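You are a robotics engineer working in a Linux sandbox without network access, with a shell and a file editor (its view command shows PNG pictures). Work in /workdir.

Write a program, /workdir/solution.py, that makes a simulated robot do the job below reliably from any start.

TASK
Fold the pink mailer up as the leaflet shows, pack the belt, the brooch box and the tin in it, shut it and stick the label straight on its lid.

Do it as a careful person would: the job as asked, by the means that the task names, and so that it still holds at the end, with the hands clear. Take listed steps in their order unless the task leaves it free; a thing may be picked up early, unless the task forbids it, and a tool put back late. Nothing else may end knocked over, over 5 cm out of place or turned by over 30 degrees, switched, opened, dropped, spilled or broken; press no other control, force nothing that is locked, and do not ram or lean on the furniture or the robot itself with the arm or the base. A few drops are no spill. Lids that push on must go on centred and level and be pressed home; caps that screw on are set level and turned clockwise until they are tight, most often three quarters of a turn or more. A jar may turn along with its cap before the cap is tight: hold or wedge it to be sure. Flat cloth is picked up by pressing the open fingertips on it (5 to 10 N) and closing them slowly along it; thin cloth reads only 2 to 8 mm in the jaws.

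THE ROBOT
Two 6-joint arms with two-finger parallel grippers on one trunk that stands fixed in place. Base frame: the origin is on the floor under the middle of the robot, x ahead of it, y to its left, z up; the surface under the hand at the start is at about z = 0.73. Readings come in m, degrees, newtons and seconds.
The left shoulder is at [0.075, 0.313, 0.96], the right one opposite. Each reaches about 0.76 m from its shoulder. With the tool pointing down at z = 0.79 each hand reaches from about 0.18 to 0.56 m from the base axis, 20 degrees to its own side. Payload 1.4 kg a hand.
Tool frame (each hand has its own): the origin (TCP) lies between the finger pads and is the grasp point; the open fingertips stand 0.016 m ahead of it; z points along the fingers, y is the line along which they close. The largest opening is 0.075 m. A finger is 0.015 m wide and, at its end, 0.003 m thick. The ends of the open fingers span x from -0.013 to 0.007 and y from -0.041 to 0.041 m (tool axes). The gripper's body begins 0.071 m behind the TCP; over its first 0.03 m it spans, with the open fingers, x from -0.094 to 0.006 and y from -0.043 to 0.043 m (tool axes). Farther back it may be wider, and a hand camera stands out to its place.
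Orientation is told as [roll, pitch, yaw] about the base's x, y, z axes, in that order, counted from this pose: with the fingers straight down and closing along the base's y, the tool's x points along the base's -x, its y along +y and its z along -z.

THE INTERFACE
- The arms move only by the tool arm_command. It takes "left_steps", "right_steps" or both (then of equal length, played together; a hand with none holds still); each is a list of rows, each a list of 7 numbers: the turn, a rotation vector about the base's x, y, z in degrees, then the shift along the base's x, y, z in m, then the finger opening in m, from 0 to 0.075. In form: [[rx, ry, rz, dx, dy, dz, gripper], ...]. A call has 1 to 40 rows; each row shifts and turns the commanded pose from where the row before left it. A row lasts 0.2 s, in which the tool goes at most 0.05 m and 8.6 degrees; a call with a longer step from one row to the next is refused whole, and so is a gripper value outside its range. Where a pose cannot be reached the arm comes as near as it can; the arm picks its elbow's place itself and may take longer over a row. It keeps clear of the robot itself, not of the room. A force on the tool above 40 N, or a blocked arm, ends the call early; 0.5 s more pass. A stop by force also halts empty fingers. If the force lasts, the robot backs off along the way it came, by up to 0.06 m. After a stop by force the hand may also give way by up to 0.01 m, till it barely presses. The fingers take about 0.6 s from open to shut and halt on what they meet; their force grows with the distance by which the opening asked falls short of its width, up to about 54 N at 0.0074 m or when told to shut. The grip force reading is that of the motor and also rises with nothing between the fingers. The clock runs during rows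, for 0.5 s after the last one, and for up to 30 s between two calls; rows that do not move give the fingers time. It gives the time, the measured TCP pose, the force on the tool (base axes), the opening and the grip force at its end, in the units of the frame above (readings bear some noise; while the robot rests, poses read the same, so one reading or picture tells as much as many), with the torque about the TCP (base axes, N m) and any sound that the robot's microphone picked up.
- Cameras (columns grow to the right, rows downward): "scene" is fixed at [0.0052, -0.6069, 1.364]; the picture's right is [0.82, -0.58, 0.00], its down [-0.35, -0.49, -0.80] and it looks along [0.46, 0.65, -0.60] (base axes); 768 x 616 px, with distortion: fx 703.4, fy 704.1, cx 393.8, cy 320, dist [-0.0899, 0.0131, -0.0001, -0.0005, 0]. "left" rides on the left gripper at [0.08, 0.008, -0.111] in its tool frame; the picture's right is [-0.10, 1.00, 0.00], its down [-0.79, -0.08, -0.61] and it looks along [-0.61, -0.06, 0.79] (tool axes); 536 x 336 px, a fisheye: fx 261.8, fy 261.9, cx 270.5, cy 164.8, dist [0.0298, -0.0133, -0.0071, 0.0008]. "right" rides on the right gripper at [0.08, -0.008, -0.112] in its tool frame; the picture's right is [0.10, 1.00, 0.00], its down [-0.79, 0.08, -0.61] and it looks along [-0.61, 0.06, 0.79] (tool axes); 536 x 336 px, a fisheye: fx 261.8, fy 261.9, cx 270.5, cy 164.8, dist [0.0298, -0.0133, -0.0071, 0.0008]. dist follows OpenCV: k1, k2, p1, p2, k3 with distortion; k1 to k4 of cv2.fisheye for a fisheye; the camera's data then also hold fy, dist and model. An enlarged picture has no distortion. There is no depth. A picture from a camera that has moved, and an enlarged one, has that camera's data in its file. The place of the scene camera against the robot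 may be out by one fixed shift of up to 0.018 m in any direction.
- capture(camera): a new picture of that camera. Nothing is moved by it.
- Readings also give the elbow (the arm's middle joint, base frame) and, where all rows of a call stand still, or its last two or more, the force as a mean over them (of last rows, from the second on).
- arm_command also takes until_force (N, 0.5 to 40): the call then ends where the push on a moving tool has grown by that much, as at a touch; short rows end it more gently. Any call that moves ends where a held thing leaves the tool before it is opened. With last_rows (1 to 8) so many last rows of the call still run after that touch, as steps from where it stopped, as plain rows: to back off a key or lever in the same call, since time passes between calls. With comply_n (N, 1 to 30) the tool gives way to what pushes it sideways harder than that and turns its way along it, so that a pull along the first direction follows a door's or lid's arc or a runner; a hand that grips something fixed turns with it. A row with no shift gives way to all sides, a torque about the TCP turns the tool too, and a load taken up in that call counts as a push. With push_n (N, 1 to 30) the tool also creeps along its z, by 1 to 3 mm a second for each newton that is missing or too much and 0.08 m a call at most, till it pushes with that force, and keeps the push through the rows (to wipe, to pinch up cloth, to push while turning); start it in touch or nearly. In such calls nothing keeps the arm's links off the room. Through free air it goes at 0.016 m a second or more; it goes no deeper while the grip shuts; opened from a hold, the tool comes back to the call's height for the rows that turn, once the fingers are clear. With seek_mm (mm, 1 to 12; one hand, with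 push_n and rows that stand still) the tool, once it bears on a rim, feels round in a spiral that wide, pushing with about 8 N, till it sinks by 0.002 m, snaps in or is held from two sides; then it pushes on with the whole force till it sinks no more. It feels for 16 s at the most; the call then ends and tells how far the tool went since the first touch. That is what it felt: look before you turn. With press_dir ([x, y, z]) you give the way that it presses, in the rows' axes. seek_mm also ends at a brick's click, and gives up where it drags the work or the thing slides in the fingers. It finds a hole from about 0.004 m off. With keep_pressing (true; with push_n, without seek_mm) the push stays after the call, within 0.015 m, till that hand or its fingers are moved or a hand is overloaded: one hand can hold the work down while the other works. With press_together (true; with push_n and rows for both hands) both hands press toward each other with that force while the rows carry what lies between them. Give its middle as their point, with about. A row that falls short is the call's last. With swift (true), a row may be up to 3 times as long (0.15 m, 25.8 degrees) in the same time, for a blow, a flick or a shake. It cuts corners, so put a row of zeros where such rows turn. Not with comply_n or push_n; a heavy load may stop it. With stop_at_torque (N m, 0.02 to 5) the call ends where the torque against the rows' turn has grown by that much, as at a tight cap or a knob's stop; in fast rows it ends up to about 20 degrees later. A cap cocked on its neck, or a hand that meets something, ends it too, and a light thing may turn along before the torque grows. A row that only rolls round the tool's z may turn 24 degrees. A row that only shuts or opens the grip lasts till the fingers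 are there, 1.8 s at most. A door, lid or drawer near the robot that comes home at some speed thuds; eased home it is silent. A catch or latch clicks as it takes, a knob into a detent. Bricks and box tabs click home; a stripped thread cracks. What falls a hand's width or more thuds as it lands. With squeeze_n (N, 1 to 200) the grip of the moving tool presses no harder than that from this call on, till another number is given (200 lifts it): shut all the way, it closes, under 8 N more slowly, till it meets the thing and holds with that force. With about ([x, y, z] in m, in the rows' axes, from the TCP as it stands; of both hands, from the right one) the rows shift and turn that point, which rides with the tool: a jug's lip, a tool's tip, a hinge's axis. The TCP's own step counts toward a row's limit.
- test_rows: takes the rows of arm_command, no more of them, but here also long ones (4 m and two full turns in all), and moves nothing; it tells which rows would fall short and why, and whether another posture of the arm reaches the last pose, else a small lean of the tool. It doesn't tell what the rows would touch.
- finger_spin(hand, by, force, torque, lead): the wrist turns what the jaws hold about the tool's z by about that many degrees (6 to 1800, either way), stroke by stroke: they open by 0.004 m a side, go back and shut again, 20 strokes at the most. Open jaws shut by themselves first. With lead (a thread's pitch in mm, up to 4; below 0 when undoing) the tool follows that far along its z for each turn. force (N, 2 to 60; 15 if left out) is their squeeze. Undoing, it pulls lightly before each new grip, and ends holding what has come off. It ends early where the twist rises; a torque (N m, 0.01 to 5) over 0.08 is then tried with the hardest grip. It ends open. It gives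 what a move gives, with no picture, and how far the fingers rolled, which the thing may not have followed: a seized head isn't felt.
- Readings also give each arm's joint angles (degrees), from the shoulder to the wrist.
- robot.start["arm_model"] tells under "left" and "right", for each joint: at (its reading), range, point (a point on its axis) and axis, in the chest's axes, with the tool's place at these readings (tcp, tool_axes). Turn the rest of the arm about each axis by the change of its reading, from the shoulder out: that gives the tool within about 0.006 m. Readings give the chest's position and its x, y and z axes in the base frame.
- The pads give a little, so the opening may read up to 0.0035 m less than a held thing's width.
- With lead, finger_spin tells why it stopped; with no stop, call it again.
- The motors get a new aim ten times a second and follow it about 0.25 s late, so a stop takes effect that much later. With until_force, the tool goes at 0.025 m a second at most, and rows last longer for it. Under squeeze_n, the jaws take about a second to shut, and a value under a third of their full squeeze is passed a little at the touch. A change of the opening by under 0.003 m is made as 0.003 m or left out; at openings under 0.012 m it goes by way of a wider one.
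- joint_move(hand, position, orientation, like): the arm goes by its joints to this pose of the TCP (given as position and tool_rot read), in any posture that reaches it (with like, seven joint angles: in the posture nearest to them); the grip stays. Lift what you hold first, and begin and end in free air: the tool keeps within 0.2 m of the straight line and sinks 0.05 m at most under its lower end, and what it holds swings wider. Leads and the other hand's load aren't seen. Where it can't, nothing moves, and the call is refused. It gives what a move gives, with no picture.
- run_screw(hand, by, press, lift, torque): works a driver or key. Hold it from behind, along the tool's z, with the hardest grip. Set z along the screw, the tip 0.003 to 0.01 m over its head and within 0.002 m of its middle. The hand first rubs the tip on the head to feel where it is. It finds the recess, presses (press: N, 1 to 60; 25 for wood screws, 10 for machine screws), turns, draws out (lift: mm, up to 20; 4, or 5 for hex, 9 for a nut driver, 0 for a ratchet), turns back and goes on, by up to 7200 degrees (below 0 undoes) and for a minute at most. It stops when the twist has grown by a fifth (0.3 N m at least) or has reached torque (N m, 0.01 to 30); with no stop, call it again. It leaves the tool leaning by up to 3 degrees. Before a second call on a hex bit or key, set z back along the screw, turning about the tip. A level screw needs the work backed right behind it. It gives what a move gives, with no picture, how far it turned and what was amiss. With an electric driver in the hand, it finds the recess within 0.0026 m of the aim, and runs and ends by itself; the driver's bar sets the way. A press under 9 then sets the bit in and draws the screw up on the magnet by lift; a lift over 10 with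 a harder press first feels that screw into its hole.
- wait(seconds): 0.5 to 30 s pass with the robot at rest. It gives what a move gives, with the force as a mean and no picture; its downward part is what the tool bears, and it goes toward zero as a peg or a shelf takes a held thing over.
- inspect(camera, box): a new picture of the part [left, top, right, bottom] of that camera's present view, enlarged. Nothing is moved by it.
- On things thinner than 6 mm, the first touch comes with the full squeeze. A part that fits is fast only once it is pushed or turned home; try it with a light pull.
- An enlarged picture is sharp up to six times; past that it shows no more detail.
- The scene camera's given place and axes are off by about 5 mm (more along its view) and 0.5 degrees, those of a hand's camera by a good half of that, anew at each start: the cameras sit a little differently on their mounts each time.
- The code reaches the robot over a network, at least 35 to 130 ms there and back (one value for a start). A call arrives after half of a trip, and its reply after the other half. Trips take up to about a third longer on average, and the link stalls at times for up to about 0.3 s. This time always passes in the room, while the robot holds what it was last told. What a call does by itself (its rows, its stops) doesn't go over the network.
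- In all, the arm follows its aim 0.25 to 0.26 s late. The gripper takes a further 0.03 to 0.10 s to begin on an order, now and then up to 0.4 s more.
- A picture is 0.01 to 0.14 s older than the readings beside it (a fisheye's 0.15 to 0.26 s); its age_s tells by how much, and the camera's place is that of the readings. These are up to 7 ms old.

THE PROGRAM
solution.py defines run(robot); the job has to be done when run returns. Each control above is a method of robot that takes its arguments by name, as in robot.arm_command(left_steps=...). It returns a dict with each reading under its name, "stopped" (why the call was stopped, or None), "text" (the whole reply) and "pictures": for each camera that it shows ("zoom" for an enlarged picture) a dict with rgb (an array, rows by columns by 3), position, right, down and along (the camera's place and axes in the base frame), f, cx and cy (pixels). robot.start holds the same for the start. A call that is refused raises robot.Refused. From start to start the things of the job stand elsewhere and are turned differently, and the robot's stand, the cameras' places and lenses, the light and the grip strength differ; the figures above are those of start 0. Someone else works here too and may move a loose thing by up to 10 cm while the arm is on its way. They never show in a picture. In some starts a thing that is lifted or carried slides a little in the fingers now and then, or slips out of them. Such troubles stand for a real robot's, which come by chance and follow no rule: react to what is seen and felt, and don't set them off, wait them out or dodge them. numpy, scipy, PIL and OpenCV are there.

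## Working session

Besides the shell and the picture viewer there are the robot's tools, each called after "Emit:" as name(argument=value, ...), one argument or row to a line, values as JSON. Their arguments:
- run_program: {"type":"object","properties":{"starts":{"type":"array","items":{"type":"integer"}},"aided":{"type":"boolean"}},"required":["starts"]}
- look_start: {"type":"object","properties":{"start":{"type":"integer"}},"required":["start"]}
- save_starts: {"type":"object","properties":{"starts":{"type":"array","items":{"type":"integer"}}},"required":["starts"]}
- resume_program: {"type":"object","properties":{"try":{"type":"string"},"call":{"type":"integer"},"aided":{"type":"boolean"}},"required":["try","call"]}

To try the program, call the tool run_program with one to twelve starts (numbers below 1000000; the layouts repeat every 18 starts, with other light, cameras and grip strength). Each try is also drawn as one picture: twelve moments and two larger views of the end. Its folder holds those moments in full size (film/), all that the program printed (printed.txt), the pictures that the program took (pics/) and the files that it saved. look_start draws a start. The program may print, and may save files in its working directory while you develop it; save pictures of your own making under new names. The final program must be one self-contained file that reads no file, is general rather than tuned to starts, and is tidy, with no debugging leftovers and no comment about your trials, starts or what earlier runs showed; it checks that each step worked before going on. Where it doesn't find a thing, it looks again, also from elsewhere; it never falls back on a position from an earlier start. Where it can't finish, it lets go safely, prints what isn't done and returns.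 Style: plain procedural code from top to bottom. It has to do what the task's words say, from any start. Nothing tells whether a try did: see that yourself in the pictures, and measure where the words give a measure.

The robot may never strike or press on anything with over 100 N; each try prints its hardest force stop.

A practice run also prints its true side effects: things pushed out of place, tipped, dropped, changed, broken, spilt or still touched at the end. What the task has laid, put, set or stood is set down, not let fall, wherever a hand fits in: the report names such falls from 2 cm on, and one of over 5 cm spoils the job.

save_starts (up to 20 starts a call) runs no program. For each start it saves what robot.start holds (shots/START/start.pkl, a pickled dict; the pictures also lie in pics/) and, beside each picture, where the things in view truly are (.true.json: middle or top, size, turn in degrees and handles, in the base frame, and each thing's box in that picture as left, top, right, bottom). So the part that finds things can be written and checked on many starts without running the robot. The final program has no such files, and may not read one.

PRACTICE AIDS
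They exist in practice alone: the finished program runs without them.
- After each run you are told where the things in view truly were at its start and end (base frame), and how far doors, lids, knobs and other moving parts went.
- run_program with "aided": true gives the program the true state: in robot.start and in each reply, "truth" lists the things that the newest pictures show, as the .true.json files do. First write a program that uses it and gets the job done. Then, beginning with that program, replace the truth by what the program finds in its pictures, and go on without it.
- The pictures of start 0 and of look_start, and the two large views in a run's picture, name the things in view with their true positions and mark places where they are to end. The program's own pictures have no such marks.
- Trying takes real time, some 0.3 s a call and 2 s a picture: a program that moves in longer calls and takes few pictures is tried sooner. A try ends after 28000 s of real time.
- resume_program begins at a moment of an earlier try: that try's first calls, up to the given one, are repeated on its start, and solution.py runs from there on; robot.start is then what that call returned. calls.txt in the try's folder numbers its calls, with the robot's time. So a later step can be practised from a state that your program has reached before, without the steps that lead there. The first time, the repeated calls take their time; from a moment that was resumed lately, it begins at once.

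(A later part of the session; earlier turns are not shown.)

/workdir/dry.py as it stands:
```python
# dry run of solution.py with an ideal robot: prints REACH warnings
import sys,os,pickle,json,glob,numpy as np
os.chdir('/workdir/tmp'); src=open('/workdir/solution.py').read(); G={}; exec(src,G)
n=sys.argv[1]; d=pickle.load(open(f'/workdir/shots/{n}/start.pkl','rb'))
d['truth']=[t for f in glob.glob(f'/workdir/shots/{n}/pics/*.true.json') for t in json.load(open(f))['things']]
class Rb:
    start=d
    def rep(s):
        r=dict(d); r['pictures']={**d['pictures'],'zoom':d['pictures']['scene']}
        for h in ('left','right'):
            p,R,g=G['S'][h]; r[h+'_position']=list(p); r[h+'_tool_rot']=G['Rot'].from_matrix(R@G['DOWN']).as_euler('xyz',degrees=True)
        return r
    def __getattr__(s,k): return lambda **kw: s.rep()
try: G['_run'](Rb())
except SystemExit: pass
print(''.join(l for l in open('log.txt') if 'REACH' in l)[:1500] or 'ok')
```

```bash
cd /workdir; cat src/80_pack.py
```

```text
# ---------------------------------------------------------------- packing

# Each thing's width in the jaws, the hand's tilt, where it is set down and to which X it is then pushed.
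GOODS = {"brooch box": dict(width=50, tilt=38, spot=(20, 24), push=42),
         "belt": dict(width=52, tilt=36, spot=(-21, 21), push=-38),
         "tin": dict(width=46, tilt=24, spot=(-1, -17), push=None)}
GRIP_HEIGHT = 6.0


def is_packed(name):
    """Inside, and clear of where the lid's flaps come down."""
    x, y, _ = in_mailer(THINGS[name]["foot"])
    return abs(x) < 74 - GOODS[name]["width"] / 2 and GOODS[name]["width"] / 2 - 46 < y < 36


def grip_pose(foot, tilt, heading, gap):
    ahead = along_mailer(cos(heading), sin(heading), 0)
    return pose(foot + GRIP_HEIGHT * UP + tilt / 12 * ahead, slanted(tilt, heading), gap)


def grips(name, foot, tilts, yaw=None):
    """Ways down onto a thing: onto a box by two of its faces, onto the others from any side."""
    square = name == "brooch box" and yaw is not None
    headings = yaw - MAILER["yaw"] + np.arange(0, 360, 90) if square else np.arange(0, 360, 10)
    for tilt in tilts:
        for heading in sorted(headings, key=lambda a: abs(wrap(a - 90))):
            way = grip_pose(foot, tilt, heading, GOODS[name]["width"] + (12 if is_inside(foot) else 20))
            yield [shifted(way, 55 * UP), shifted(way, 20 * UP), way]


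def halfway_place(name, tilt):
    """A free place on the table where a thing can be set down as it is held, and taken again as it has to be."""
    around = outline_points()
    places = plane_grid(STATE["table edge"] + np.arange(60, 400, 30), np.arange(60, 480, 30), MAILER["place"][2]).reshape(-1, 3)
    for foot in sorted(places, key=lambda place: np.linalg.norm(place[:2] - (430, 240))):
        if min(box_gaps(foot, ROOM.values()), np.linalg.norm(around - foot, axis=1).min() - 30) > 55:
            cost, path = least_crowded("left", grips(name, foot, [tilt]))
            if cost < 40:
                return path[-1]
    raise Failed(f"there is no free place for the {name}")


def pick(name, path):
    """Go down onto a thing, making sure on the way that it is still there, and lift it."""
    hand = "left"
    enter(hand, path)
    settle(hand)
    was, across = THINGS[name], path[0]["R"][:, 1]
    view = take(hand)
    keep("thing", [view])  #dev
    if not spot(name, [view], was["foot"], 24) or np.linalg.norm(THINGS[name]["foot"] - was["foot"]) > 20:
        raise Failed(f"the {name} is not where it was")
    path = [shifted(way, (THINGS[name]["foot"] - was["foot"]) @ across * across) for way in path]
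    ARM[hand]["way_out"] = path[::-1]
    move({hand: path[1]}, speed=12)
    settle(hand)
    move({hand: path[2]}, speed=4, rest=0)
    move({hand: shifted(path[2], gap=GOODS[name]["width"], shut=0)}, rest=5, squeeze_n=20)
    snap(hand); show(hand, f"grip {read_gap(hand):.1f}")  #dev
    if not -9 < read_gap(hand) - GOODS[name]["width"] < 3:
        raise Failed(f"the {name} was not gripped squarely")
    move({hand: shifted(path[0], gap=read_gap(hand), shut=0)}, speed=10, rest=0)
    ARM[hand]["way_out"] = []
    return path[2]


def put(name, down):
    """Carry what the left hand holds to a pose, set it down and open the fingers."""
    hand, width = "left", read_gap("left")
    down = dict(down, gap=width, shut=0)
    travel(hand, shifted(down, along_mailer(0, -8, 85)), bulk=24)
    settle(hand)
    snap(hand); show(hand, f"over {read_gap(hand):.1f}")  #dev
    if read_gap(hand) < width - 12:
        raise Failed(f"the {name} slipped out of the fingers")
    free = pose(down["p"], down["R"], width + 7)
    ARM[hand]["way_out"] = [free, shifted(free, 55 * UP), shifted(free, along_mailer(0, -8, 85))]
    move({hand: [shifted(down, 55 * UP), shifted(down, 8 * UP)]}, speed=8, rest=0)
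    move({hand: shifted(down, -1 * UP, force=-2 * UP)}, speed=2, push=1)
    snap(hand); show(hand, "down"); things()  #dev
    move({hand: [free, free, shifted(free, 24 * UP)]}, speed=6, rest=0, squeeze_n=200)
    THINGS[name] = dict(THINGS[name], foot=on_ground(down["p"]))


def push_aside(name, down, width):
    """The hand does not fit beside a side wall, so a thing is pushed there with the shut fingers."""
    goods, hand = GOODS[name], "left"
    s = np.sign(goods["push"])
    behind = shifted(down, along_mailer(-s * (width / 2 + 11), 0, 1), gap=0.0)
    end = shifted(behind, along_mailer(goods["push"] - goods["spot"][0] + s * 8, 0, 0))
    back = shifted(end, along_mailer(-s * 6, 0, 0))
    move({hand: [shifted(down, 24 * UP, gap=0.0), shifted(behind, 23 * UP)]}, speed=10, rest=0)
    ARM[hand]["way_out"] = [back, shifted(back, along_mailer(0, -6, 75))]
    move({hand: [behind, end, end, back]}, speed=5, rest=0)


def pack(name):
    """A thing that cannot be taken at the tilt at which it goes into the mailer is first moved to a handier place."""
    goods, thing = GOODS[name], THINGS[name]
    STATE["at work on"] = ("tray", *GOODS)
    ROOM.pop(name, None)
    cost, path = least_crowded("left", grips(name, thing["foot"], goods["tilt"] + vec(0, 4, -4, 8, 12), thing["yaw"]))
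    direct = cost < 450
    if not direct:
        path = roomiest("left", grips(name, thing["foot"], range(0, 53, 4), thing["yaw"]))
    note("room", "left", cost)  #dev
    tilt = np.degrees(np.arccos(-path[0]["R"][2, 2]))
    down = (grip_pose(on_mailer(*goods["spot"], CARD), np.clip(tilt, goods["tilt"], goods["tilt"] + 8), 90, 0) if direct
            else halfway_place(name, tilt))
    taken, width = pick(name, path), read_gap("left")
    try:
        put(name, down)
    except Failed:
        if read_gap("left") > width - 12 and not ARM["left"]["way_out"]:
            put(name, taken)
        raise
    if direct and goods["push"]:
        push_aside(name, down, width)
    release("left")
    snap("left"); things()  #dev


# ---------------------------------------------------------------- the lid

def lid_work():
    """Paths by which the right hand takes the upright lid by its edge, over its flat wing and clear of the tuck flap."""
    across, up, _ = panel_axes("lid")

    def path(pitch, y, flip):
        way = pose(on_mailer(*on_panel("lid", 63, y)), tool(-cos(pitch) * across - sin(pitch) * up, flip * up), 36)
        return [shifted(way, -82 * way["R"][:, 2]), shifted(way, -40 * way["R"][:, 2]), way]

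    return work("right", [path(pitch, y, flip) for pitch, y in ((22, 146), (30, 145), (38, 143), (46, 150)) for flip in (1, -1)],
                shapes=[folded({"tuck": angle}, ("lid", "right lid wing")) for angle in (fold("tuck"), 60, 120)])


def pinch_tuck(hand):
    """Take the folded tuck flap, and so keep the lid upright."""
    s = SIDE[hand]
    across, along, face = panel_axes("tuck")

    def path(slant, flip):
        z = -s * sin(slant) * across - cos(slant) * along
        way = pose(on_mailer(*on_panel("tuck", s * 35, 240)), tool(z, flip * cross(z, face)), 30)
        return [shifted(way, -62 * way["R"][:, 2]), way]

    pinch(hand, roomiest(hand, (path(slant, flip) for slant in (45, 35, 55, 25, 65) for flip in (1, -1)),
                         [folded(without=("tuck",))]))
    bear(hand, 6, on_mailer(*on_panel("lid", s * 20, 218.5)))


def tuck_is_folded():
    return fold("tuck") > 52


def wing_is_folded(hand):
    return fold(hand + " lid wing") > 86.5


def fold_tuck_and_left_wing():
    """The tuck flap is left short of square, so that its spring will hold the lid shut."""
    pinch("right", best_path(lid_work()))
    bear("right", 10)
    look("lid", "tuck", "left lid wing")
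    if not tuck_is_folded():
        fold_flap("left", "tuck", (-30, 218.5), 122, (6, 3), 45)
        look("lid", "tuck")
    if tuck_is_folded() and not wing_is_folded("left"):
        fold_flap("left", "left lid wing", (-77.5, 168), 165 if fold("left lid wing") < 70 else 170, (2.3, 1.2))


def fold_right_wing():
    pinch_tuck("left")
    look("lid", "tuck", "right lid wing")
    fold_flap("right", "right lid wing", (77.5, 168), 165 if fold("right lid wing") < 70 else 170, (2.6, 1.2))


def shut_path(tuck, swing, flip, first_tilt):
    """One finger bends the tuck flap in, the other leads the lid down behind it and presses it home."""
    hinge = on_panel("lid", 0, 115)

    def ray(angle):
        return vec(0, -sin(angle), cos(angle))

    def way(behind, tilt, gap, force):
        R = tool(cos(swing) * ray(180 + tilt) - sin(swing) * X_AXIS, flip * X_AXIS)
        return pose(on_mailer(*(behind + gap / 2 * ray(90 + tilt))), R, gap, along_mailer(0, *force))

    def both(lid, tuck, tilt, force, wider=0.0, rise=0.0):
        corner = hinge + 103.5 * ray(lid)
        ahead = corner + 37 * ray(lid + tuck) + CARD / 2 * ray(lid + tuck - 90)
        line, back = ray(90 + tilt), ray(lid - 90)
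        gap = wider + (CARD / 2 - (ahead - corner) @ back) / (-line @ back)
        return way(ahead - gap * line + rise * UP, tilt, gap, force)

    def one(lid, tilt, gap, force=3.5):
        return way(hinge + 72 * ray(lid) + CARD / 2 * ray(lid - 90), tilt, gap, (0, -force))

    return [both(0, tuck, first_tilt, (0, 0), 10, 35), both(0, tuck, first_tilt, (0, 0), 10, 6), both(0, tuck, first_tilt, (0, 0), 8),
            both(0, 90, first_tilt, (0, -4), 6), both(0, 105, first_tilt, (0.3, -4.5), 5), both(2, 122, first_tilt, (0.3, -4.5)),
            *(both(lid, np.interp(lid, (0, 60), (122, 114)), np.interp(lid, (0, 60), (first_tilt, 30)),
                   (-np.interp(lid, (15, 40), (2, 0)), np.interp(lid, (15, 45), (-4.5, -2.5))))
              for lid in (10, 20, 30, 40, 50, 58, 64, 69)),
            one(71, 15, 44), one(74, 0, 48), one(82, 0, 52), one(90, 0, 52), one(90, 0, 52, 9)]


def lid_is_shut():
    return fold("lid") + fold("back wall") > 174


def shut_work(tuck):
    return work("right", [shut_path(tuck, swing, flip, tilt) for tilt in (-14, -6) for swing in (0, 15, 30) for flip in (1, -1)])


def closing_works():
    """What the hands have to do once the sides are locked."""
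    puts = [grip_pose(on_mailer(*goods["spot"], CARD), goods["tilt"], 90, goods["width"]) for goods in GOODS.values()]
    return [lid_work(), work("left", [puts + [shifted(puts[0], 85 * UP)]]), shut_work(68), label_work()]


def shut_lid():
    path = best_path(shut_work(fold("tuck")))
    enter("right", path)
    move({"right": path[1]}, speed=8)
    settle("right")
    for first, last in ((2, 6), (6, 8), (8, 11), (11, 14), (14, 16), (16, 18), (18, 19)):
        move({"right": path[first:last]}, speed=7, push=2)
        closeup(); show("right", f"lid {read_gap('right'):.1f}")  #dev
    release("right", [slack(path[-1]), slack(path[-1], 150)])
    MAILER["folds"].update({"lid": 90.0, "tuck": 90.0})


# ---------------------------------------------------------------- the label

LABEL_SPOT, LID_TOP = 23.0, 62.5
SHUT = dict.fromkeys(("lid", "tuck", "left lid wing", "right lid wing"), 90.0)


def label_is_on():
    x, y, z = in_mailer(THINGS["label"]["foot"])
    return abs(x - LABEL_SPOT) < 25 and abs(y) < 16 and abs(z - LID_TOP) < 8


def label_axes(yaw, pitch, swing, flip):
    """Tool axes with the jaws' plane sloping down along a label."""
    T = turn(yaw * UP) @ turn(-pitch * X_AXIS)
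    z = T @ vec(-sin(swing), cos(swing), 0)
    return axes(z, flip * cross(z, T[:, 2]))


def label_pick(swing, flip):
    """(cost, path) onto the label's free end; the flatter the fingers lie, the less they bend it."""
    label = THINGS["label"]
    grip, choices = label["foot"] + turn(label["yaw"] * UP) @ vec(0, -25, 4), []
    for pitch in (32, 40, 48, 56):
        way = pose(grip, label_axes(label["yaw"], pitch, swing, flip), 24 + (pitch - 32) / 2)
        path = [shifted(way, -35 * way["R"][:, 2]), way, shifted(way, 62 * UP, gap=0.0)]
        choices.append((least_crowded("right", [path], [folded(SHUT)], [])[0] + 0.6 * (pitch - 32) ** 2 + 0.04 * swing ** 2, path))
    return min(choices, key=lambda choice: choice[0])


def label_work():
    """Paths that take the label, bring its far end and then all of it down on the lid, and back out from under it."""
    paths, costs = [], []
    furnish()
    STATE["at work on"] = ("feeder",)
    ROOM.pop("label", None)
    takings = {(swing, flip): label_pick(swing, flip) for swing in (0, 15, -15, 30, -30, 45, -45) for flip in (1, -1)}
    STATE["at work on"] = ()
    furnish()
    for (swing, flip), (cost, taking) in takings.items():
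        for pitch in (32, 40, 48, 56) if np.isfinite(cost) else ():
            R = label_axes(MAILER["yaw"], pitch, swing, flip)
            path = [pose(on_mailer(LABEL_SPOT - 1, 36 - 62 * cos(a), LID_TOP + 62 * sin(a)), R) for a in np.linspace(pitch + 4, 8, 5)]
            paths.append(path + [shifted(path[-1], along_mailer(0, -30, 3), gap=10.0, taking=taking)])
            costs.append(cost + 0.4 * (pitch - 32) ** 2)
    if not paths:
        raise Failed("the label is out of reach")
    return work("right", paths, shapes=[folded(SHUT)], tolls=np.array(costs))


def stick_label():
    look_for("label", "right", [THINGS["feeder"]["foot"]] * 2)
    THINGS["feeder"] = THINGS["label"]
    job = label_work()
    place, yaw, _ = find_place([[job]], toll=400)
    if not is_here(place, yaw):
        return drag(place, yaw, (62, 45), LID_TOP)
    *lay, out = best_path(job)
    ready, grip, lifted = out["taking"]
    STATE["at work on"] = ("feeder", "label")
    enter("right", [ready, grip])
    settle("right")
    snap("right")  #dev
    move({"right": grip}, speed=5)
    settle("right")
    move({"right": shifted(grip, gap=0.0)}, rest=4, squeeze_n=200)
    snap("right"); lab("shut")  #dev
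    ARM["right"]["way_out"] = []
    move({"right": lifted}, speed=3)
    snap("right"); lab("lifted")  #dev
    del ROOM["label"]
    travel("right", shifted(lay[0], 25 * UP), bulk=10)
    settle("right")
    snap("right"); closeup(130); lab("over")  #dev
    move({"right": lay}, speed=3)
    free = shifted(lay[-1], 3 * UP, gap=10.0)
    away = [shifted(out, along_mailer(*step)) for step in ((0, -8, 30), (70, -8, 55), (140, 0, 80))]
    hold("left", [(LABEL_SPOT, 22, LID_TOP)], [free, out, *away], [], 6, (24, 0))
    move({"right": free}, rest=3)
    move({"right": out}, speed=2, rest=0)
    move({"right": away}, rest=0)
    go_home("right")
    first = ARM["left"]["aim"]
    for y in (8, -6, -20, -32, 33):
        way, last = shifted(first, along_mailer(0, y - 22, 0)), ARM["left"]["aim"]
        move({"left": [slack(last), slack(last, 7), slack(way, 7)]}, speed=6, rest=0)
        ARM["left"]["way_out"] = [slack(way), slack(way, 8), slack(way, 25)]
        land("left", way)
    release("left")
    closeup(130); lab("end")  #dev
    look_for("label", "left", [on_mailer(LABEL_SPOT, 0, LID_TOP)] * 2)
```

```bash
cd /workdir; cat src/47_things.py src/50_start.py; cat dev/t_fit.py
```

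```text
# ---------------------------------------------------------------- finding the other things
# A thing is found where its colour stands out most along its outline. Colours are logarithms, which the light only shifts.

def prism(corners, step, height, colour, yaws=(0,), lean=0.0):
    """Points round the foot of a thing and their outward normals; with a lean, round a sheet that leans back."""
    x, y, dx, dy = edge_samples([corners], step).T
    T = turn(lean * X_AXIS)
    return dict(points=np.c_[x, y, 0 * x] @ T.T, normals=np.c_[dy, -dx, 0 * x] @ T.T, height=height, colour=colour,
                yaws=np.array(yaws, float), step=step)


def oblong(width, length, front=None):
    front = -length / 2 if front is None else front
    return [(-width / 2, front), (width / 2, front), (width / 2, front + length), (-width / 2, front + length), (-width / 2, front)]


def whiteness(r, g, b):
    return 1.5 * np.minimum(g, b)


SHAPES = {"belt": prism(circle(0, 0, 26, 0, 360, 25), 6, 16, lambda r, g, b: 1.3 * (r - g - (r + g + b) / 6)),
          "tin": prism(circle(0, 0, 23, 0, 360, 25), 6, 16, lambda r, g, b: g - np.maximum(r, b)),
          "brooch box": prism(oblong(50, 44), 6, 16, lambda r, g, b: b - g, range(0, 180, 15)),
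          "tray": prism(oblong(110, 260), 14, 12, lambda r, g, b: r - b, range(0, 180, 6)),
          "label": prism(oblong(56, 76), 7, 0, whiteness, range(-140, -39, 10)),
          "leaflet": prism(oblong(420, 297, 0), 20, 0, whiteness, range(-115, -64, 5), 62)}
ON_PINK = {"belt": lambda r, g, b: r + g - 2 * b}
THINGS = {}
CLEAR = 0.2
FEEDER_TOP = 75.5


def standing_out(views, images, shape, spots, width):
    """How well a thing shows at each of some spots (x, y, z, yaw), from 0 to 1, within a width of its outline."""
    c, s = cos(spots[:, None, 3:]), sin(spots[:, None, 3:])
    points, normals = (c * v * (1, 1, 0) + s * cross(UP, v) + v * UP for v in (shape["points"], shape["normals"]))
    points = points + spots[:, None, :3]
    total = weight = 0
    for view, image in zip(views, images):
        rim = points + shape["height"] * UP * (dot(view["eye"] - points, normals) < 0)
        inner, outer = project(view, rim - width * normals), project(view, rim + width * normals)
        seen = (1 - sample(view["behind arms"], inner)) * (1 - sample(view["behind arms"], outer))
        total = total + (np.tanh((sample(image, inner) - sample(image, outer)) / 0.6) * seen).sum(1)
        weight = weight + seen.sum(1)
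    return total / np.maximum(weight, 0.7 * len(shape["points"]) * len(views) ** 0.5)


def locate(name, views, middle, reach):
    """The foot, yaw and clearness of a thing, at the best of the places within reach of a middle."""
    shape = SHAPES[name]
    colour = ON_PINK[name] if name in ON_PINK and is_inside(middle) else shape["colour"]
    images = [colour(*view["tones"].transpose(2, 0, 1)[:3]) for view in views]
    step = shape["step"]
    xs, ys = (m + np.arange(-r, r + 1, step) for m, r in zip(middle, np.broadcast_to(reach, 2)))
    spots = np.stack(np.meshgrid(xs, ys, middle[2:], shape["yaws"]), -1).reshape(-1, 4)
    scores = np.concatenate([standing_out(views, images, shape, part, 0.8 * step)
                             for part in np.array_split(spots, len(spots) // 2000 + 1)])
    spots = spots[np.argsort(-scores)[:12]]
    spin = np.ptp(shape["yaws"][:2]) / step
    moves = np.stack(np.meshgrid((-1, 0, 1), (-1, 0, 1), 0, (-spin, 0, spin)), -1).reshape(-1, 4)
    for size in step * 0.72 ** np.arange(2, 11):
        spots = np.unique((spots[:, None] + size * moves).reshape(-1, 4), axis=0)
        scores = standing_out(views, images, shape, spots, max(1.5 * size, 0.25 * step))
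        spots = spots[np.argsort(-scores)[:3]]
    return dict(foot=spots[0, :3], yaw=spots[0, 3], clearness=scores.max())


def furnish():
    """Boxes round the things that the hands and the mailer are to keep clear of."""
    def box(name, middle, half, lean=0.0):
        R = turn(THINGS[name]["yaw"] * UP) @ turn(lean * X_AXIS)
        return THINGS[name]["foot"] + R @ vec(*middle), R, vec(*half)

    ROOM.clear()
    ROOM.update(tray=box("tray", (0, 0, 6), (55, 130, 6)), leaflet=box("leaflet", (0, 148, -5), (210, 149, 5), 62),
                feeder=box("feeder", (0, 45, -38), (60, 59, 38)))
    if THINGS["label"]["foot"][2] > MAILER["place"][2] + FEEDER_TOP - 5:
        ROOM["label"] = box("label", (0, 0, 0), (28, 38, 1))
    ROOM.update({name: box(name, (0, 0, 8), (23, 23, 8)) for name in GOODS if not is_inside(THINGS[name]["foot"])})


def is_inside(point):
    return (np.abs(in_mailer(point)[:2]) < (82, 54)).all()


def on_ground(point):
    """The point under this one on the tray's floor, on the mailer's base or on the table."""
    in_tray = (np.abs((point - THINGS["tray"]["foot"]) @ turn(THINGS["tray"]["yaw"] * UP))[:2] < (55, 130)).all()
    return vec(*point[:2], MAILER["place"][2] + (6 if in_tray else CARD * is_inside(point)))


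def spot(name, views, middle, reach):
    """Note where a thing is, if it shows clearly within reach of a middle."""
    found = locate(name, views, middle, reach) if views else dict(clearness=0)
    if name in GOODS and found["clearness"] > CLEAR:
        found = locate(name, views, on_ground(found["foot"]), 6)
    note("spot", name, len(views), *found.values(), off_truth(name, found))  #dev
    if found["clearness"] > CLEAR:
        THINGS[name] = found
    return found["clearness"] > CLEAR


def view_over(hand, point, height=250):
    out = unit((point - SHOULDER[hand]) * (1, 1, 0))
    view = view_from(hand, [point + (height + up) * UP - back * out for back in (50, 110, 170, 0, 230, 290) for up in (0, 50, -40)], point)
    keep("thing", [view] if view else [])  #dev
    return [view] if view else []


def survey():
    """Find the tray and its things on the left, the label on the right, and the leaflet behind the blank."""
    edge, table = STATE["table edge"], MAILER["place"][2]
    searches = (("left", 300, {"tray": 0, **dict.fromkeys(GOODS, 6)}), ("right", -330, {"label": FEEDER_TOP}))
    ahead = []
    for hand, y, heights in searches:
        views, missing = [], list(heights)
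        for dx, dy in ((0, 0), (130, -70), (-90, 90), (130, 120), (-90, -110)):
            views += view_over(hand, vec(edge + 200 + dx, y + dy * np.sign(y), table), 400)
            if len(views) > 1:
                missing = [name for name in missing if not spot(name, views, vec(edge + 260, y, table + heights[name]), (260, 230))]
            if not missing:
                break
        if missing:
            raise Failed(f"the {missing[0]} was not found")
        ahead += [view_from(hand, [vec(edge + x, 0.5 * y, 1100) for x in (110, 70, 150, 30)], vec(edge + 470, -60, table + 80))]
        go_home(hand)
    if not spot("leaflet", [view for view in ahead if view], vec(edge + 460, -60, table), (100, 300)):
        raise Failed("the leaflet was not found")
    THINGS["feeder"] = THINGS["label"]
    furnish()


def look_for(name, hand, places):
    """Find a thing anew, at the first of some places near which it shows."""
    for place in places:
        views = view_over(hand, place)
        if views and is_inside(place):
            fit_mailer(views, ())
            place = on_mailer(0, 0, in_mailer(place)[2])
        if spot(name, views, place, 60 if is_inside(place) else 150):
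            furnish()
            return
    raise Failed(f"the {name} is not to be seen")


# ---------------------------------------------------------------- first look and calibration

def leaning(hand, point, tilt, roll=0.0, swing=0.0):
    """Tool axes that point down and, by the tilt, away from the shoulder."""
    out = turn(swing * UP) @ unit((point - SHOULDER[hand]) * (1, 1, 0))
    z = sin(tilt) * out - cos(tilt) * UP
    return turn(roll * z) @ axes(z, -out)


def find_blank():
    """Look from above, from several places if need be, until the blank's outline fits a picture."""
    for x, y in ((290, 110), (360, 170), (250, 40), (330, 260)):
        for hand in HANDS[::-1]:
            point = vec(x, -y * SIDE[hand], 930)
            travel(hand, pose(point, leaning(hand, point, 8, 0, -15 * SIDE[hand]), 75), rest=2)
            view = take(hand)
            _, MAILER["place"], MAILER["yaw"] = search_blank(view)
            if study(view, 4.5):
                adjust_arms([view])
                return view
            travel(hand, home(hand))
    raise Failed("the flat mailer was not found")


def calibration_poses(hand, view):
    """Varied poses from which the hand's camera sees much of the blank."""
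    chance = np.random.default_rng(1)
    edges = cut_edges(MAILER, view["eye"])[0]
    ways = []
    for roll in np.tile([-75, -40, 0, 40, 75], 150):
        point = on_mailer(*chance.uniform((-150, -120, 115), (150, 80, 150)))
        way = pose(point, leaning(hand, point, chance.uniform(0, 40), roll, chance.uniform(-50, 50)), 75)
        pixels = project(view, edges, point + way["R"] @ view["mounted"][0], way["R"] @ view["mounted"][1])
        shown = ((np.abs(pixels - (view["cx"], 105)) < (230, 95)).all(1)).mean()
        if (shown > 0.55 and sum(r == roll for r, _ in ways) < 2 and inverse(hand, point, way["R"])[1] > 12
                and clearance(hand, way) > 45):
            ways.append((roll, way))
    return [way for _, way in sorted(ways, key=lambda item: inverse(hand, item[1]["p"], item[1]["R"])[0][5])]


def touch_blank(hand):
    """Joint readings with the fingertips resting on the card, which tell their height."""
    touches = []
    for x, y in ((110, 0), (20, 120), (20, -85)):
        point = on_mailer(SIDE[hand] * x, y, CARD)
        tilts = [t for t in range(0, 50, 8) if inverse(hand, point + 30 * UP, leaning(hand, point, t))[1] > 12]
        ways = [pose(point, leaning(hand, point, tilt, roll)) for tilt in tilts for roll in (0, 50, -50)]
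        ways = [way for way in ways if room_gaps(hand, way, []).min() > 25]
        if ways:
            press_on(hand, shifted(ways[0], overhang(ways[0]["R"]) * UP), 4)
            touches.append((hand, read_joints(hand), ARM[hand]["load"]))
            release(hand)
    travel(hand, home(hand))
    return touches


def calibrate():
    """The blank, whose outline is known, serves to measure where the hands truly are."""
    for hand in HANDS:
        aim = ARM[hand]["aim"]
        move({hand: pose(aim["p"] + UP * max(0, 940 - aim["p"][2]), aim["R"], aim["gap"])})
        jump(hand, home(hand))
    views = [find_blank()]
    for hand in (views[0]["camera"], other(views[0]["camera"])):
        good = 0
        for way in calibration_poses(hand, views[0]):
            travel(hand, way, rest=2)
            view = take(hand)
            if study(view, 3 if good > 2 else 7.5):
                views.append(view)
                good += 1
                if good == 3:
                    adjust_arms(views)
        travel(hand, home(hand))
        note("calibration views", hand, good)  #dev
        if good < 4:
            raise Failed(f"the {hand} hand's camera does not make out the mailer")
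    adjust_arms(views)
    touches = []
    for hand in HANDS:
        jump(hand, home(hand))
        touches += touch_blank(hand)
    adjust_arms(views, touches)
    STATE["table edge"] = outline_points()[:, 0].min() - 8
    note("calibrated", MAILER["place"], MAILER["yaw"], [(ARM[h]["offset"], ARM[h]["mount"]) for h in HANDS])  #dev
    note("touch misses", [round(forward(h, q + joint_error(h, q, l))[0][2] - 733 - overhang(forward(h, q)[1]), 1) for h, q, l in touches])  #dev
    return views
# t_fit.py glob [stride [phase]] ; SHIFT=mm displaces the guess
exec(open('/workdir/dev/vlib.py').read())
import glob,os
def report(views,names,m,c): global GOT; GOT=(m,c,names)
ab=lambda k:''.join(w[0] for w in k.split())
rng=np.random.default_rng(0)
for f in sorted(glob.glob(f'/workdir/tmp/looks/{sys.argv[1]}*'))[int(sys.argv[3]) if len(sys.argv)>3 else 0::int(sys.argv[2]) if len(sys.argv)>2 else 1]:
    r=pickle.load(open(f,'rb')); V=load(r); T=truth_mailer(r); t0=time.time()
    for k,a in T['folds'].items():
        if k not in r['names'] and r['truth'][k]['n']>=r['n']-2 and abs(a-fold(k))>15: MAILER['folds']={**MAILER['folds'],k:a}
    if os.environ.get('SHIFT'):
        a=rng.uniform(0,360); MAILER['place']=MAILER['place']+float(os.environ['SHIFT'])*vec(cos(a),sin(a),0); MAILER['yaw']+=rng.uniform(-15,15)
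    was=dict(MAILER); fit_mailer(V,r['names']); m,c,names=GOT
    d=(m['place']-T['place'])@turn(T['yaw']*UP)
    print(os.path.basename(f)[:-4],len(V),f"c={c:.2f} d={d[0]:.1f},{d[1]:.1f},{m['yaw']-T['yaw']:.1f} tilt={r['truth']['pink mailer']['tilt']} t={time.time()-t0:.1f}",
      *[f"{ab(k)}:{was['folds'].get(k,0):.0f}>{m['folds'][k]:.0f}/{T['folds'].get(k,0):.0f}"+'?'*(k not in r['truth'] or r['truth'][k]['n']<r['n']-2) for k in names],flush=True)
    if os.environ.get('DRAW'): sheet([draw_mailer(v['rgb'].copy(),v,m) for v in V],3,536)
```

```bash
cd /workdir; cat dev/ed.py; cat dev/dry.py; sed -n 1,120p src/30_model.py
```

```text
import os; os.chdir('/workdir')
def sub(f,a,b):
    s=open(f).read(); assert a in s,(f,a); open(f,'w').write(s.replace(a,b))
def between(f,a,b,new):
    s=open(f).read(); i=s.index(a); j=s.index(b,i) if b else len(s); open(f,'w').write(s[:i]+new+s[j:])
GEO,MOT,MOD,VIS,LOOK,THI,STA,MOV,PLA,FOLD,PACK,RUN=['src/'+n+'.py' for n in '10_geometry 20_motion 30_model 40_vision 45_look 47_things 50_start 60_moves 70_place 75_fold 80_pack 99_run'.split()]
# dry run: python3 dev/dry.py LAYOUT[,LAYOUT..] [first [last]]  or  RUN:CALL [last];  V=1 explains each plan
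import sys,os,pickle,time
exec(open('/workdir/dev/lib.py').read()); exec(open('/workdir/dev/layouts.py').read())
V=os.environ.get('V'); OUT=[]
def note(*a):
    if isinstance(a[0],str) and a[0] in('room','plan','hold','no plan at','TROUBLE','no view','place','drag to'):
        if V: print(' ',*[round(x) if isinstance(x,float) and x<1e9 else x for x in a])
        elif a[0] in('room','plan','hold'): OUT.append(f'{a[0][0]}{a[1][0].upper()}{a[2]:.0f}')
        else: OUT.append(' '.join(str(round(x) if isinstance(x,float) else x) for x in a))
def closeup(*a,**k): pass
keep=closeup
snap=pause=things=lab=settle=fit_mailer=calibrate=closeup
tstr=lambda:''
[exec(open('/workdir/'+f).read(),globals()) for f in os.environ.get('EXP','').split()]
if V: exec(open('/workdir/dev/explain.py').read())
def take(h): return {'x':1}
def look_for(name,hand,places):
    if name=='label' and hand=='left': THINGS[name]=dict(foot=places[0],yaw=0)
    if not view_over(hand,places[0]): OUT.append('noview:'+name)
    furnish()
def spot(*a): return True
_push=push_aside
def push_aside(name,down,w):
    _push(name,down,w); THINGS[name]['foot']=on_mailer(GOODS[name]['push'],GOODS[name]['spot'][1],3)
class Rb:
    start=pickle.load(open('/workdir/shots/16/start.pkl','rb'))
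def play(ways,**o):
    for way in ways:
        for h in way: row_to(h,way[h])
    w={h:ARM[h]['aim'] for h in HANDS}; STATE['heard']+='click'
    v=min(room_gaps(h,w[h],[w[other(h)]]).min() for h in ways[0])
    if v<0: OUT.append(f'!!{"".join(h[0] for h in ways[0])}{in_mailer(w[h]["p"]).round()}{v:.0f}'+str([(h[0],room_gaps(h,w[h],[]).min().round().item(),int(room_gaps(h,w[h],[w[other(h)]]).argmin())) for h in ways[0]]))
    return len(ways),None
def jump(h,w): ARM[h]['exact']=True
def true_pose(h): return (ARM[h]['aim']['p'],ARM[h]['aim']['R']) if 'aim' in ARM[h] else read_pose(h)
def read_gap(h): return ARM[h]['aim']['gap'] if 'aim' in ARM[h] else 75
_repeat=repeat
def repeat(step,done,panels,tries):
    for _ in range(tries):
        if done(): return
        step(); withdraw()
        if os.environ.get('LOOK'): look()
        if fold('right back ear')>0 and fold('left outer wall')<10: MAILER['folds']['back wall']=74
    raise Failed('tries')
if not os.environ.get('LOOK'): look=closeup
def go(first,last):
    for s in STEPS[first:last]:
        t=time.time(); OUT.clear()
        if V: print('--',s.__name__)
        try: s()
        except Failed as e: print('  ',s.__name__,*OUT,'FAILED',e); break
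        print('  ',s.__name__,*OUT,f'({time.time()-t:.0f}s)',flush=True)
if ':' in sys.argv[1]:
    run,call=sys.argv[1].split(':')
    S=pickle.load(open(glob.glob(f'/workdir/runs/{run}*')[0]+f'/state_{call}.pkl','rb'))
    for k,v in S['g'].items():
        if k in globals(): globals()[k].clear(); globals()[k].update(v)
    STATE['robot']=Rb(); go(S['i'],int(sys.argv[2]) if len(sys.argv)>2 else 99)
else:
  for i in map(int,sys.argv[1].split(',')):
    start_arms(Rb()); set_layout(i); print('layout',i,MAIL[i])
    for h in HANDS: row_to(h,home(h))
    STATE['table edge']=outline_points()[:,0].min()-8
    if os.environ.get('LOOK'): survey()
    go(1,int(sys.argv[2]) if len(sys.argv)>2 else 99)


# ---------------------------------------------------------------- the mailer as hinged panels

CARD = 3.0
TABLE = 730.0
MAILER = dict(place=vec(380, -60, TABLE), yaw=-90.0, folds={})


def circle(x, y, radius, first, last, count):
    return [(x + radius * cos(a), y + radius * sin(a)) for a in np.linspace(first, last, count)]


def mirror(points, sx=1, sy=1):
    """Mirrored points, still anticlockwise."""
    return [(sx * x, sy * y) for x, y in points][::sx * sy]


def edge_samples(lines, step=4):
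    """Points (x, y, dx, dy) about a step apart along the lines."""
    samples = []
    for line in lines:
        for a, b in zip(np.array(line[:-1], float), np.array(line[1:], float)):
            count = max(1, round(np.linalg.norm(b - a) / step))
            samples += [[*(a + (b - a) * (i + 0.5) / count), *unit(b - a)] for i in range(count)]
    return np.array(samples).reshape(-1, 4)


def blank_panels():
    """Each panel's parent, crease, outline and cut edges on the flat blank."""
    panels = {}

    def add(name, parent, crease, outline, cuts):
        panels[name] = dict(parent=parent, crease=vec(*crease, 0), outline=np.array(outline, float),
                            out=np.sign(vec(*crease, 0)), cuts=edge_samples(cuts), hull=ConvexHull(outline).equations,
                            rim=edge_samples([outline + outline[:1]] * ("wall top" not in name), 8))

    slot = [(79.3, 16.8), (79.3, 39.5), (84.3, 39.5), (84.3, 16.8), (79.3, 16.8)]
    rim = [(-85, -114.7), *circle(0, -114.7, 11, 180, 0, 7), (85, -114.7)]
    tuck = [(72.5, 218.5), *circle(52, 253, 20.5, 0, 90, 5)]
    tuck += mirror(tuck, -1)
    ear = [(85, 57), (130.5, 57), (134.3, 61.5), (134.3, 96.8), (109.5, 111.2), (85, 112.4)]
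    wing = [(77.5, 117.5), (85, 118.7), (96.7, 124.4), (109.5, 135.4), (120.3, 148.7), (128.6, 162), (128.6, 194),
            (77.5, 212.4)]
    outer = [(88, -55.3), (149.5, -55.3), (149.5, 55.3), (88, 55.3)]
    inner = [(156.5, -51), (214.5, -48.2), (214.5, 48.2), (156.5, 51)]
    add("base", None, (0, 0), [(-88, -54), (88, -54), (88, 54), (-88, 54)],
        [mirror(slot, sx, sy) for sx in (1, -1) for sy in (1, -1)])
    add("front wall", "base", (0, -54), [(-85, -54), *rim, (85, -54)], [rim])
    add("back wall", "base", (0, 54), [(85, 54), (85, 115), (-85, 115), (-85, 54)], [])
    add("lid", "back wall", (0, 115), [(77.5, 115), (77.5, 218.5), (-77.5, 218.5), (-77.5, 115)], [])
    add("tuck", "lid", (0, 218.5), tuck, [tuck])
    for side, s in SIDE.items():
        add(side + " front ear", "front wall", (85 * s, 0), mirror(ear, s, -1), [mirror(ear, s, -1)])
        add(side + " back ear", "back wall", (85 * s, 0), mirror(ear, s), [mirror(ear, s)])
        add(side + " lid wing", "lid", (77.5 * s, 0), mirror(wing, s), [mirror(wing, s)])
        add(side + " outer wall", "base", (88 * s, 0), mirror(outer, s),
            [mirror([(95, -55.3), outer[1]], s, sy) for sy in (1, -1)])
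        add(side + " wall top", side + " outer wall", (149.5 * s, 0),
            mirror([(149.5, -51), inner[0], inner[3], (149.5, 51)], s), [])
        add(side + " inner wall", side + " wall top", (156.5 * s, 0), mirror(inner, s),
            [mirror(inner[:2] + [(214.5, -39)], s, sy) for sy in (1, -1)] + [mirror([(214.5, -16), (214.5, 16)], s)])
    return panels


PANELS = blank_panels()
# Which points of the panels' rims lie on cut edges rather than on creases.
IS_CUT = np.concatenate([np.linalg.norm(panel["rim"][:, None] * (1, 1, 5, 5) - np.vstack([panel["cuts"] * (1, 1, 5, 5), [0] * 4]), axis=2).min(1) < 3
                         for panel in PANELS.values()])


def panel_frames(mailer):
    """For each panel (R, t): a point of the flat blank's middle plane lies at R @ point + t."""
    frames = {"base": (turn(mailer["yaw"] * UP), mailer["place"] + CARD / 2 * UP)}
    for name, panel in PANELS.items():
        if panel["parent"]:
            R0, t0 = frames[panel["parent"]]
            R = turn(cross(panel["out"], UP) * mailer["folds"].get(name, 0))
            frames[name] = (R0 @ R, t0 + R0 @ (panel["crease"] - R @ panel["crease"]))
    return frames


def within(outline, points):
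    a, b = outline, np.roll(outline, -1, 0)
    x, y = points[:, :1], points[:, 1:2]
    crossing = x < (b[:, 0] - a[:, 0]) * (y - a[:, 1]) / (b[:, 1] - a[:, 1] + 1e-9) + a[:, 0]
    return (((a[:, 1] > y) != (b[:, 1] > y)) & crossing).sum(1) % 2 == 1


def first_hit(frames, eye, points):
    """Where the rays from the eye first meet card: 1 at the points themselves, infinite if nowhere."""
    nearest = np.full(len(points), np.inf)
    for name, (R, t) in frames.items():
        e, q = (eye - t) @ R, (points - t) @ R
        along = (np.sign(e[2]) * CARD / 2 - e[2]) / (q[:, 2] - e[2] + 1e-9)
        met = (along > 0) & within(PANELS[name]["outline"], e + along[:, None] * (q - e))
        nearest = np.where(met, np.minimum(along, nearest), nearest)
    return nearest


def on_mailer(*point):
    return MAILER["place"] + along_mailer(*point)


def along_mailer(*direction):
    return turn(MAILER["yaw"] * UP) @ vec(*direction)


def in_mailer(point):
    return (point - MAILER["place"]) @ turn(MAILER["yaw"] * UP)


def fold(name):
    return MAILER["folds"].get(name, 0.0)


def folded(changes=(), without=()):
    """The panels' frames as they are, or as they would be with some folds changed."""
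    frames = panel_frames({**MAILER, "folds": {**MAILER["folds"], **dict(changes)}})
    return {name: frame for name, frame in frames.items() if name not in without}
```

```bash
cd /workdir; cat tmp/dryall.txt | cut -c1-200 | head -40; cat dev/dryall.sh; ls tmp/dry* 
```

```text
layout 0 (393, -79, -114) | front_wall @158 [374 -30] -90 0 @5 [374 -30] -90 0 | back_wall @14 [374 -30] -90 0 hR255 | right_ears @2 [374 -30] -90 0 pR150 pR147 | left_ears @37 [374 -30] -90 0 pL148 p
layout 1 (470, -51, -54) | front_wall @226 [470 -51] -54 0 | back_wall @28 [366 -15] -90 0 hR218 | right_ears @0 [366 -15] -90 0 pR155 pR130 | left_ears @18 [374 15] -90 0 pL148 pL117 | left_side | ri
layout 2 (272, 52, -105) | front_wall @426 [310 135] -130 1 @246 [310 135] -130 1 | back_wall @821 [302 150] -122 1 rR290 hL248 | right_ears @450 [358 60] -98 0 pR187 pR654 | left_ears @417 [358 60] -
layout 3 (342, -30, -108) | front_wall @104 [342 -30] -108 1 | back_wall @27 [358 -15] -90 0 hR212 | right_ears @96 [342 0] -82 0 pR168 pR1295 | left_ears @43 [366 0] -90 0 pL161 pL110 | left_side | r
layout 4 (344, -44, -98) | front_wall @169 [350 -30] -82 0 @18 [350 -30] -82 0 | back_wall @5 [350 -30] -82 0 hR305 hR103 | right_ears @106 [350 -30] -82 0 pR168 pR166 | left_ears @219 [374 15] -90 0 
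layout 5 (410, -113, -86) | front_wall @203 [422 -30] -90 0 @48 [422 -30] -90 0 | back_wall @39 [422 -30] -90 0 hR287 | right_ears @203 [366 -15] -90 0 pR155 pR130 | left_ears @53 [366 -15] -90 0 pL16
layout 6 (333, -42, -52) | front_wall @99 [333 -42] -52 0 | back_wall @47 [334 30] -90 0 hR241 | right_ears @3 [358 -15] -90 0 pR168 pR175 | left_ears @38 [374 -30] -90 0 pL148 pL110 | left_side | rig
layout 7 (461, -117, -95) | front_wall @277 [470 -60] -90 0 @124 [470 -60] -90 0 | back_wall @154 [470 -60] -90 1 hL258 | right_ears @229 [406 -30] -98 0 pR138 pR130 | left_ears @231 [406 -15] -82 0 p
layout 8 (501, -44, -52) | front_wall @290 [470 -30] -74 0 @137 [470 -30] -74 0 | back_wall @137 [470 -30] -74 0 hR300 | right_ears @222 [398 -15] -98 0 pR150 pR191 | left_ears @231 [390 -15] -90 0 pL
layout 9 (297, -24, -96) | front_wall @228 [342 45] -58 0 @73 [342 45] -58 0 | back_wall @92 [342 45] -58 0 hR300 | right_ears @487 [334 0] -82 0 pR187 pR432 | left_ears @218 [374 15] -90 0 pL155 pL11
layout 10 (330, -8, -109) | front_wall @174 [358 30] -90 0 @21 [358 30] -90 0 | back_wall @3 [358 30] -90 0 hR244 | right_ears @195 [358 30] -90 0 pR163 pR901 | left_ears @40 [358 30] -90 0 pL159 pL11
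layout 11 (459, -152, -127) | front_wall @215 [422 -105] -82 0 @61 [422 -105] -82 0 | back_wall @55 [422 -105] -82 0 hR300 | right_ears @205 [358 -30] -90 0 pR163 pR130 | left_ears @118 [358 -30] -90 
layout 12 (312, -157, -88) | front_wall @179 [342 -75] -74 0 @25 [342 -75] -74 0 | back_wall @32 [342 -75] -74 0 hR300 | right_ears @207 [358 -75] -90 0 pR163 pR130 | left_ears @119 [358 -75] -90 0 pL
layout 13 (347, -66, -88) | front_wall @155 [358 -45] -90 0 @4 [358 -45] -90 0 | back_wall @12 [358 -45] -90 0 hR258 hR193 | right_ears @202 [358 -15] -90 0 pR163 pR466 | left_ears @91 [358 -15] -90 0
layout 14 (433, -158, -78) | front_wall @95 [433 -158] -78 0 | back_wall @53 [366 -150] -90 0 hR301 | right_ears @87 [358 -150] -90 0 pR182 | left_ears @418 [406 -150] -82 0 pL110 | left_side | right_
layout 15 (377, -116, -81) | front_wall @28 [377 -116] -81 0 | back_wall @46 [382 -75] -98 0 hR252 | right_ears @3 [358 -30] -90 0 pR163 pR133 | left_ears @48 [374 -90] -90 0 pL146 pL180 | left_side |
layout 16 (414, -95, -99) | front_wall @44 [414 -95] -99 0 | back_wall @25 [358 -30] -90 0 hR224 | right_ears @1 [358 -30] -90 0 pR163 pR191 | left_ears @18 [374 15] -90 0 pL148 pL120 | left_side | ri
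layout 17 (442, -47, -81) | front_wall @74 [442 -47] -81 0 | back_wall @26 [374 -15] -90 0 hR229 | right_ears @15 [374 60] -90 0 pR150 pR159 | left_ears @12 [374 30] -90 0 pL145 pL110 | left_side | ri
#!/bin/bash
# dryall.sh last [A B]
export OMP_NUM_THREADS=1 OPENBLAS_NUM_THREADS=1; cd /workdir
python3 dev/dry.py ${2:-0,1,2,3,4,5,6,7,8} $1 > tmp/d1.txt 2>&1 & python3 dev/dry.py ${3:-9,10,11,12,13,14,15,16,17} $1 > tmp/d2.txt 2>&1; wait
cat tmp/d1.txt tmp/d2.txt | sed -E 's/ +/ /g; s/ 730\.//g; s/do_//; s/\[ /[/g; s/(place [0-9]+ \[[^]]*\] -?[0-9]+ [01])( [rph][LR][0-9]+)* place [0-9]+ \[[^]]*\] -?[0-9]+ [01] /\1\2 /; s/ [rph][LR][0-9]{1,2}\b//g; s/place /@/g; s/ \([0-9]+s\)//; s/\.([] ])/\1/g' | awk '/^layout/{printf "\n%s",$0;next}{printf " |%s",$0}'; echo
tmp/dryall.txt
```

```bash
cd /workdir; sed -E 's/.*(\| left_side.*)/\1/' tmp/dryall.txt | sed -E 's/\[[-0-9 ]+\] -?[0-9]+ [01]//g' | cut -c1-250; grep -c FAILED tmp/dryall.txt
```

```text
| left_side | right_side @2  | packing | left_flaps | right_wing | lid | label @28 
| left_side | right_side @2  | packing | left_flaps | right_wing | lid | label @26 
| left_side | right_side @436  | packing rL122 rLinf rL291 rLinf | left_flaps | right_wing | lid | label @71 
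| left_side | right_side @6  | packing | left_flaps | right_wing | lid | label @9 
| left_side | right_side @3  | packing | left_flaps | right_wing | lid | label @33 
| left_side | right_side @0  | packing | left_flaps | right_wing | lid | label @33 
| left_side | right_side @8  | packing | left_flaps | right_wing | lid | label @9 
| left_side | right_side @25  | packing | left_flaps | right_wing | lid | label @25 
| left_side | right_side @9  | packing | left_flaps | right_wing | lid | label @32 
| left_side | right_side @223  | packing | left_flaps | right_wing | lid | label @33 
| left_side | right_side @34  | packing | left_flaps | right_wing | lid | label @14 
| left_side | right_side @2  | packing | left_flaps | right_wing | lid | label @26 
| left_side | right_side @6  | packing | left_flaps | right_wing | lid | label @186  rR181
| left_side | right_side @31  | packing | left_flaps | right_wing | lid | label @26 
| left_side | right_side @9  | packing | left_flaps | right_wing | lid | label @35 
| left_side | right_side @5  | packing | left_flaps | right_wing | lid | label @26 
| left_side | right_side @5  | packing | left_flaps | right_wing | lid | label @26 
| left_side | right_side @4  | packing rL196 | left_flaps | right_wing | lid | label @28 
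0
```

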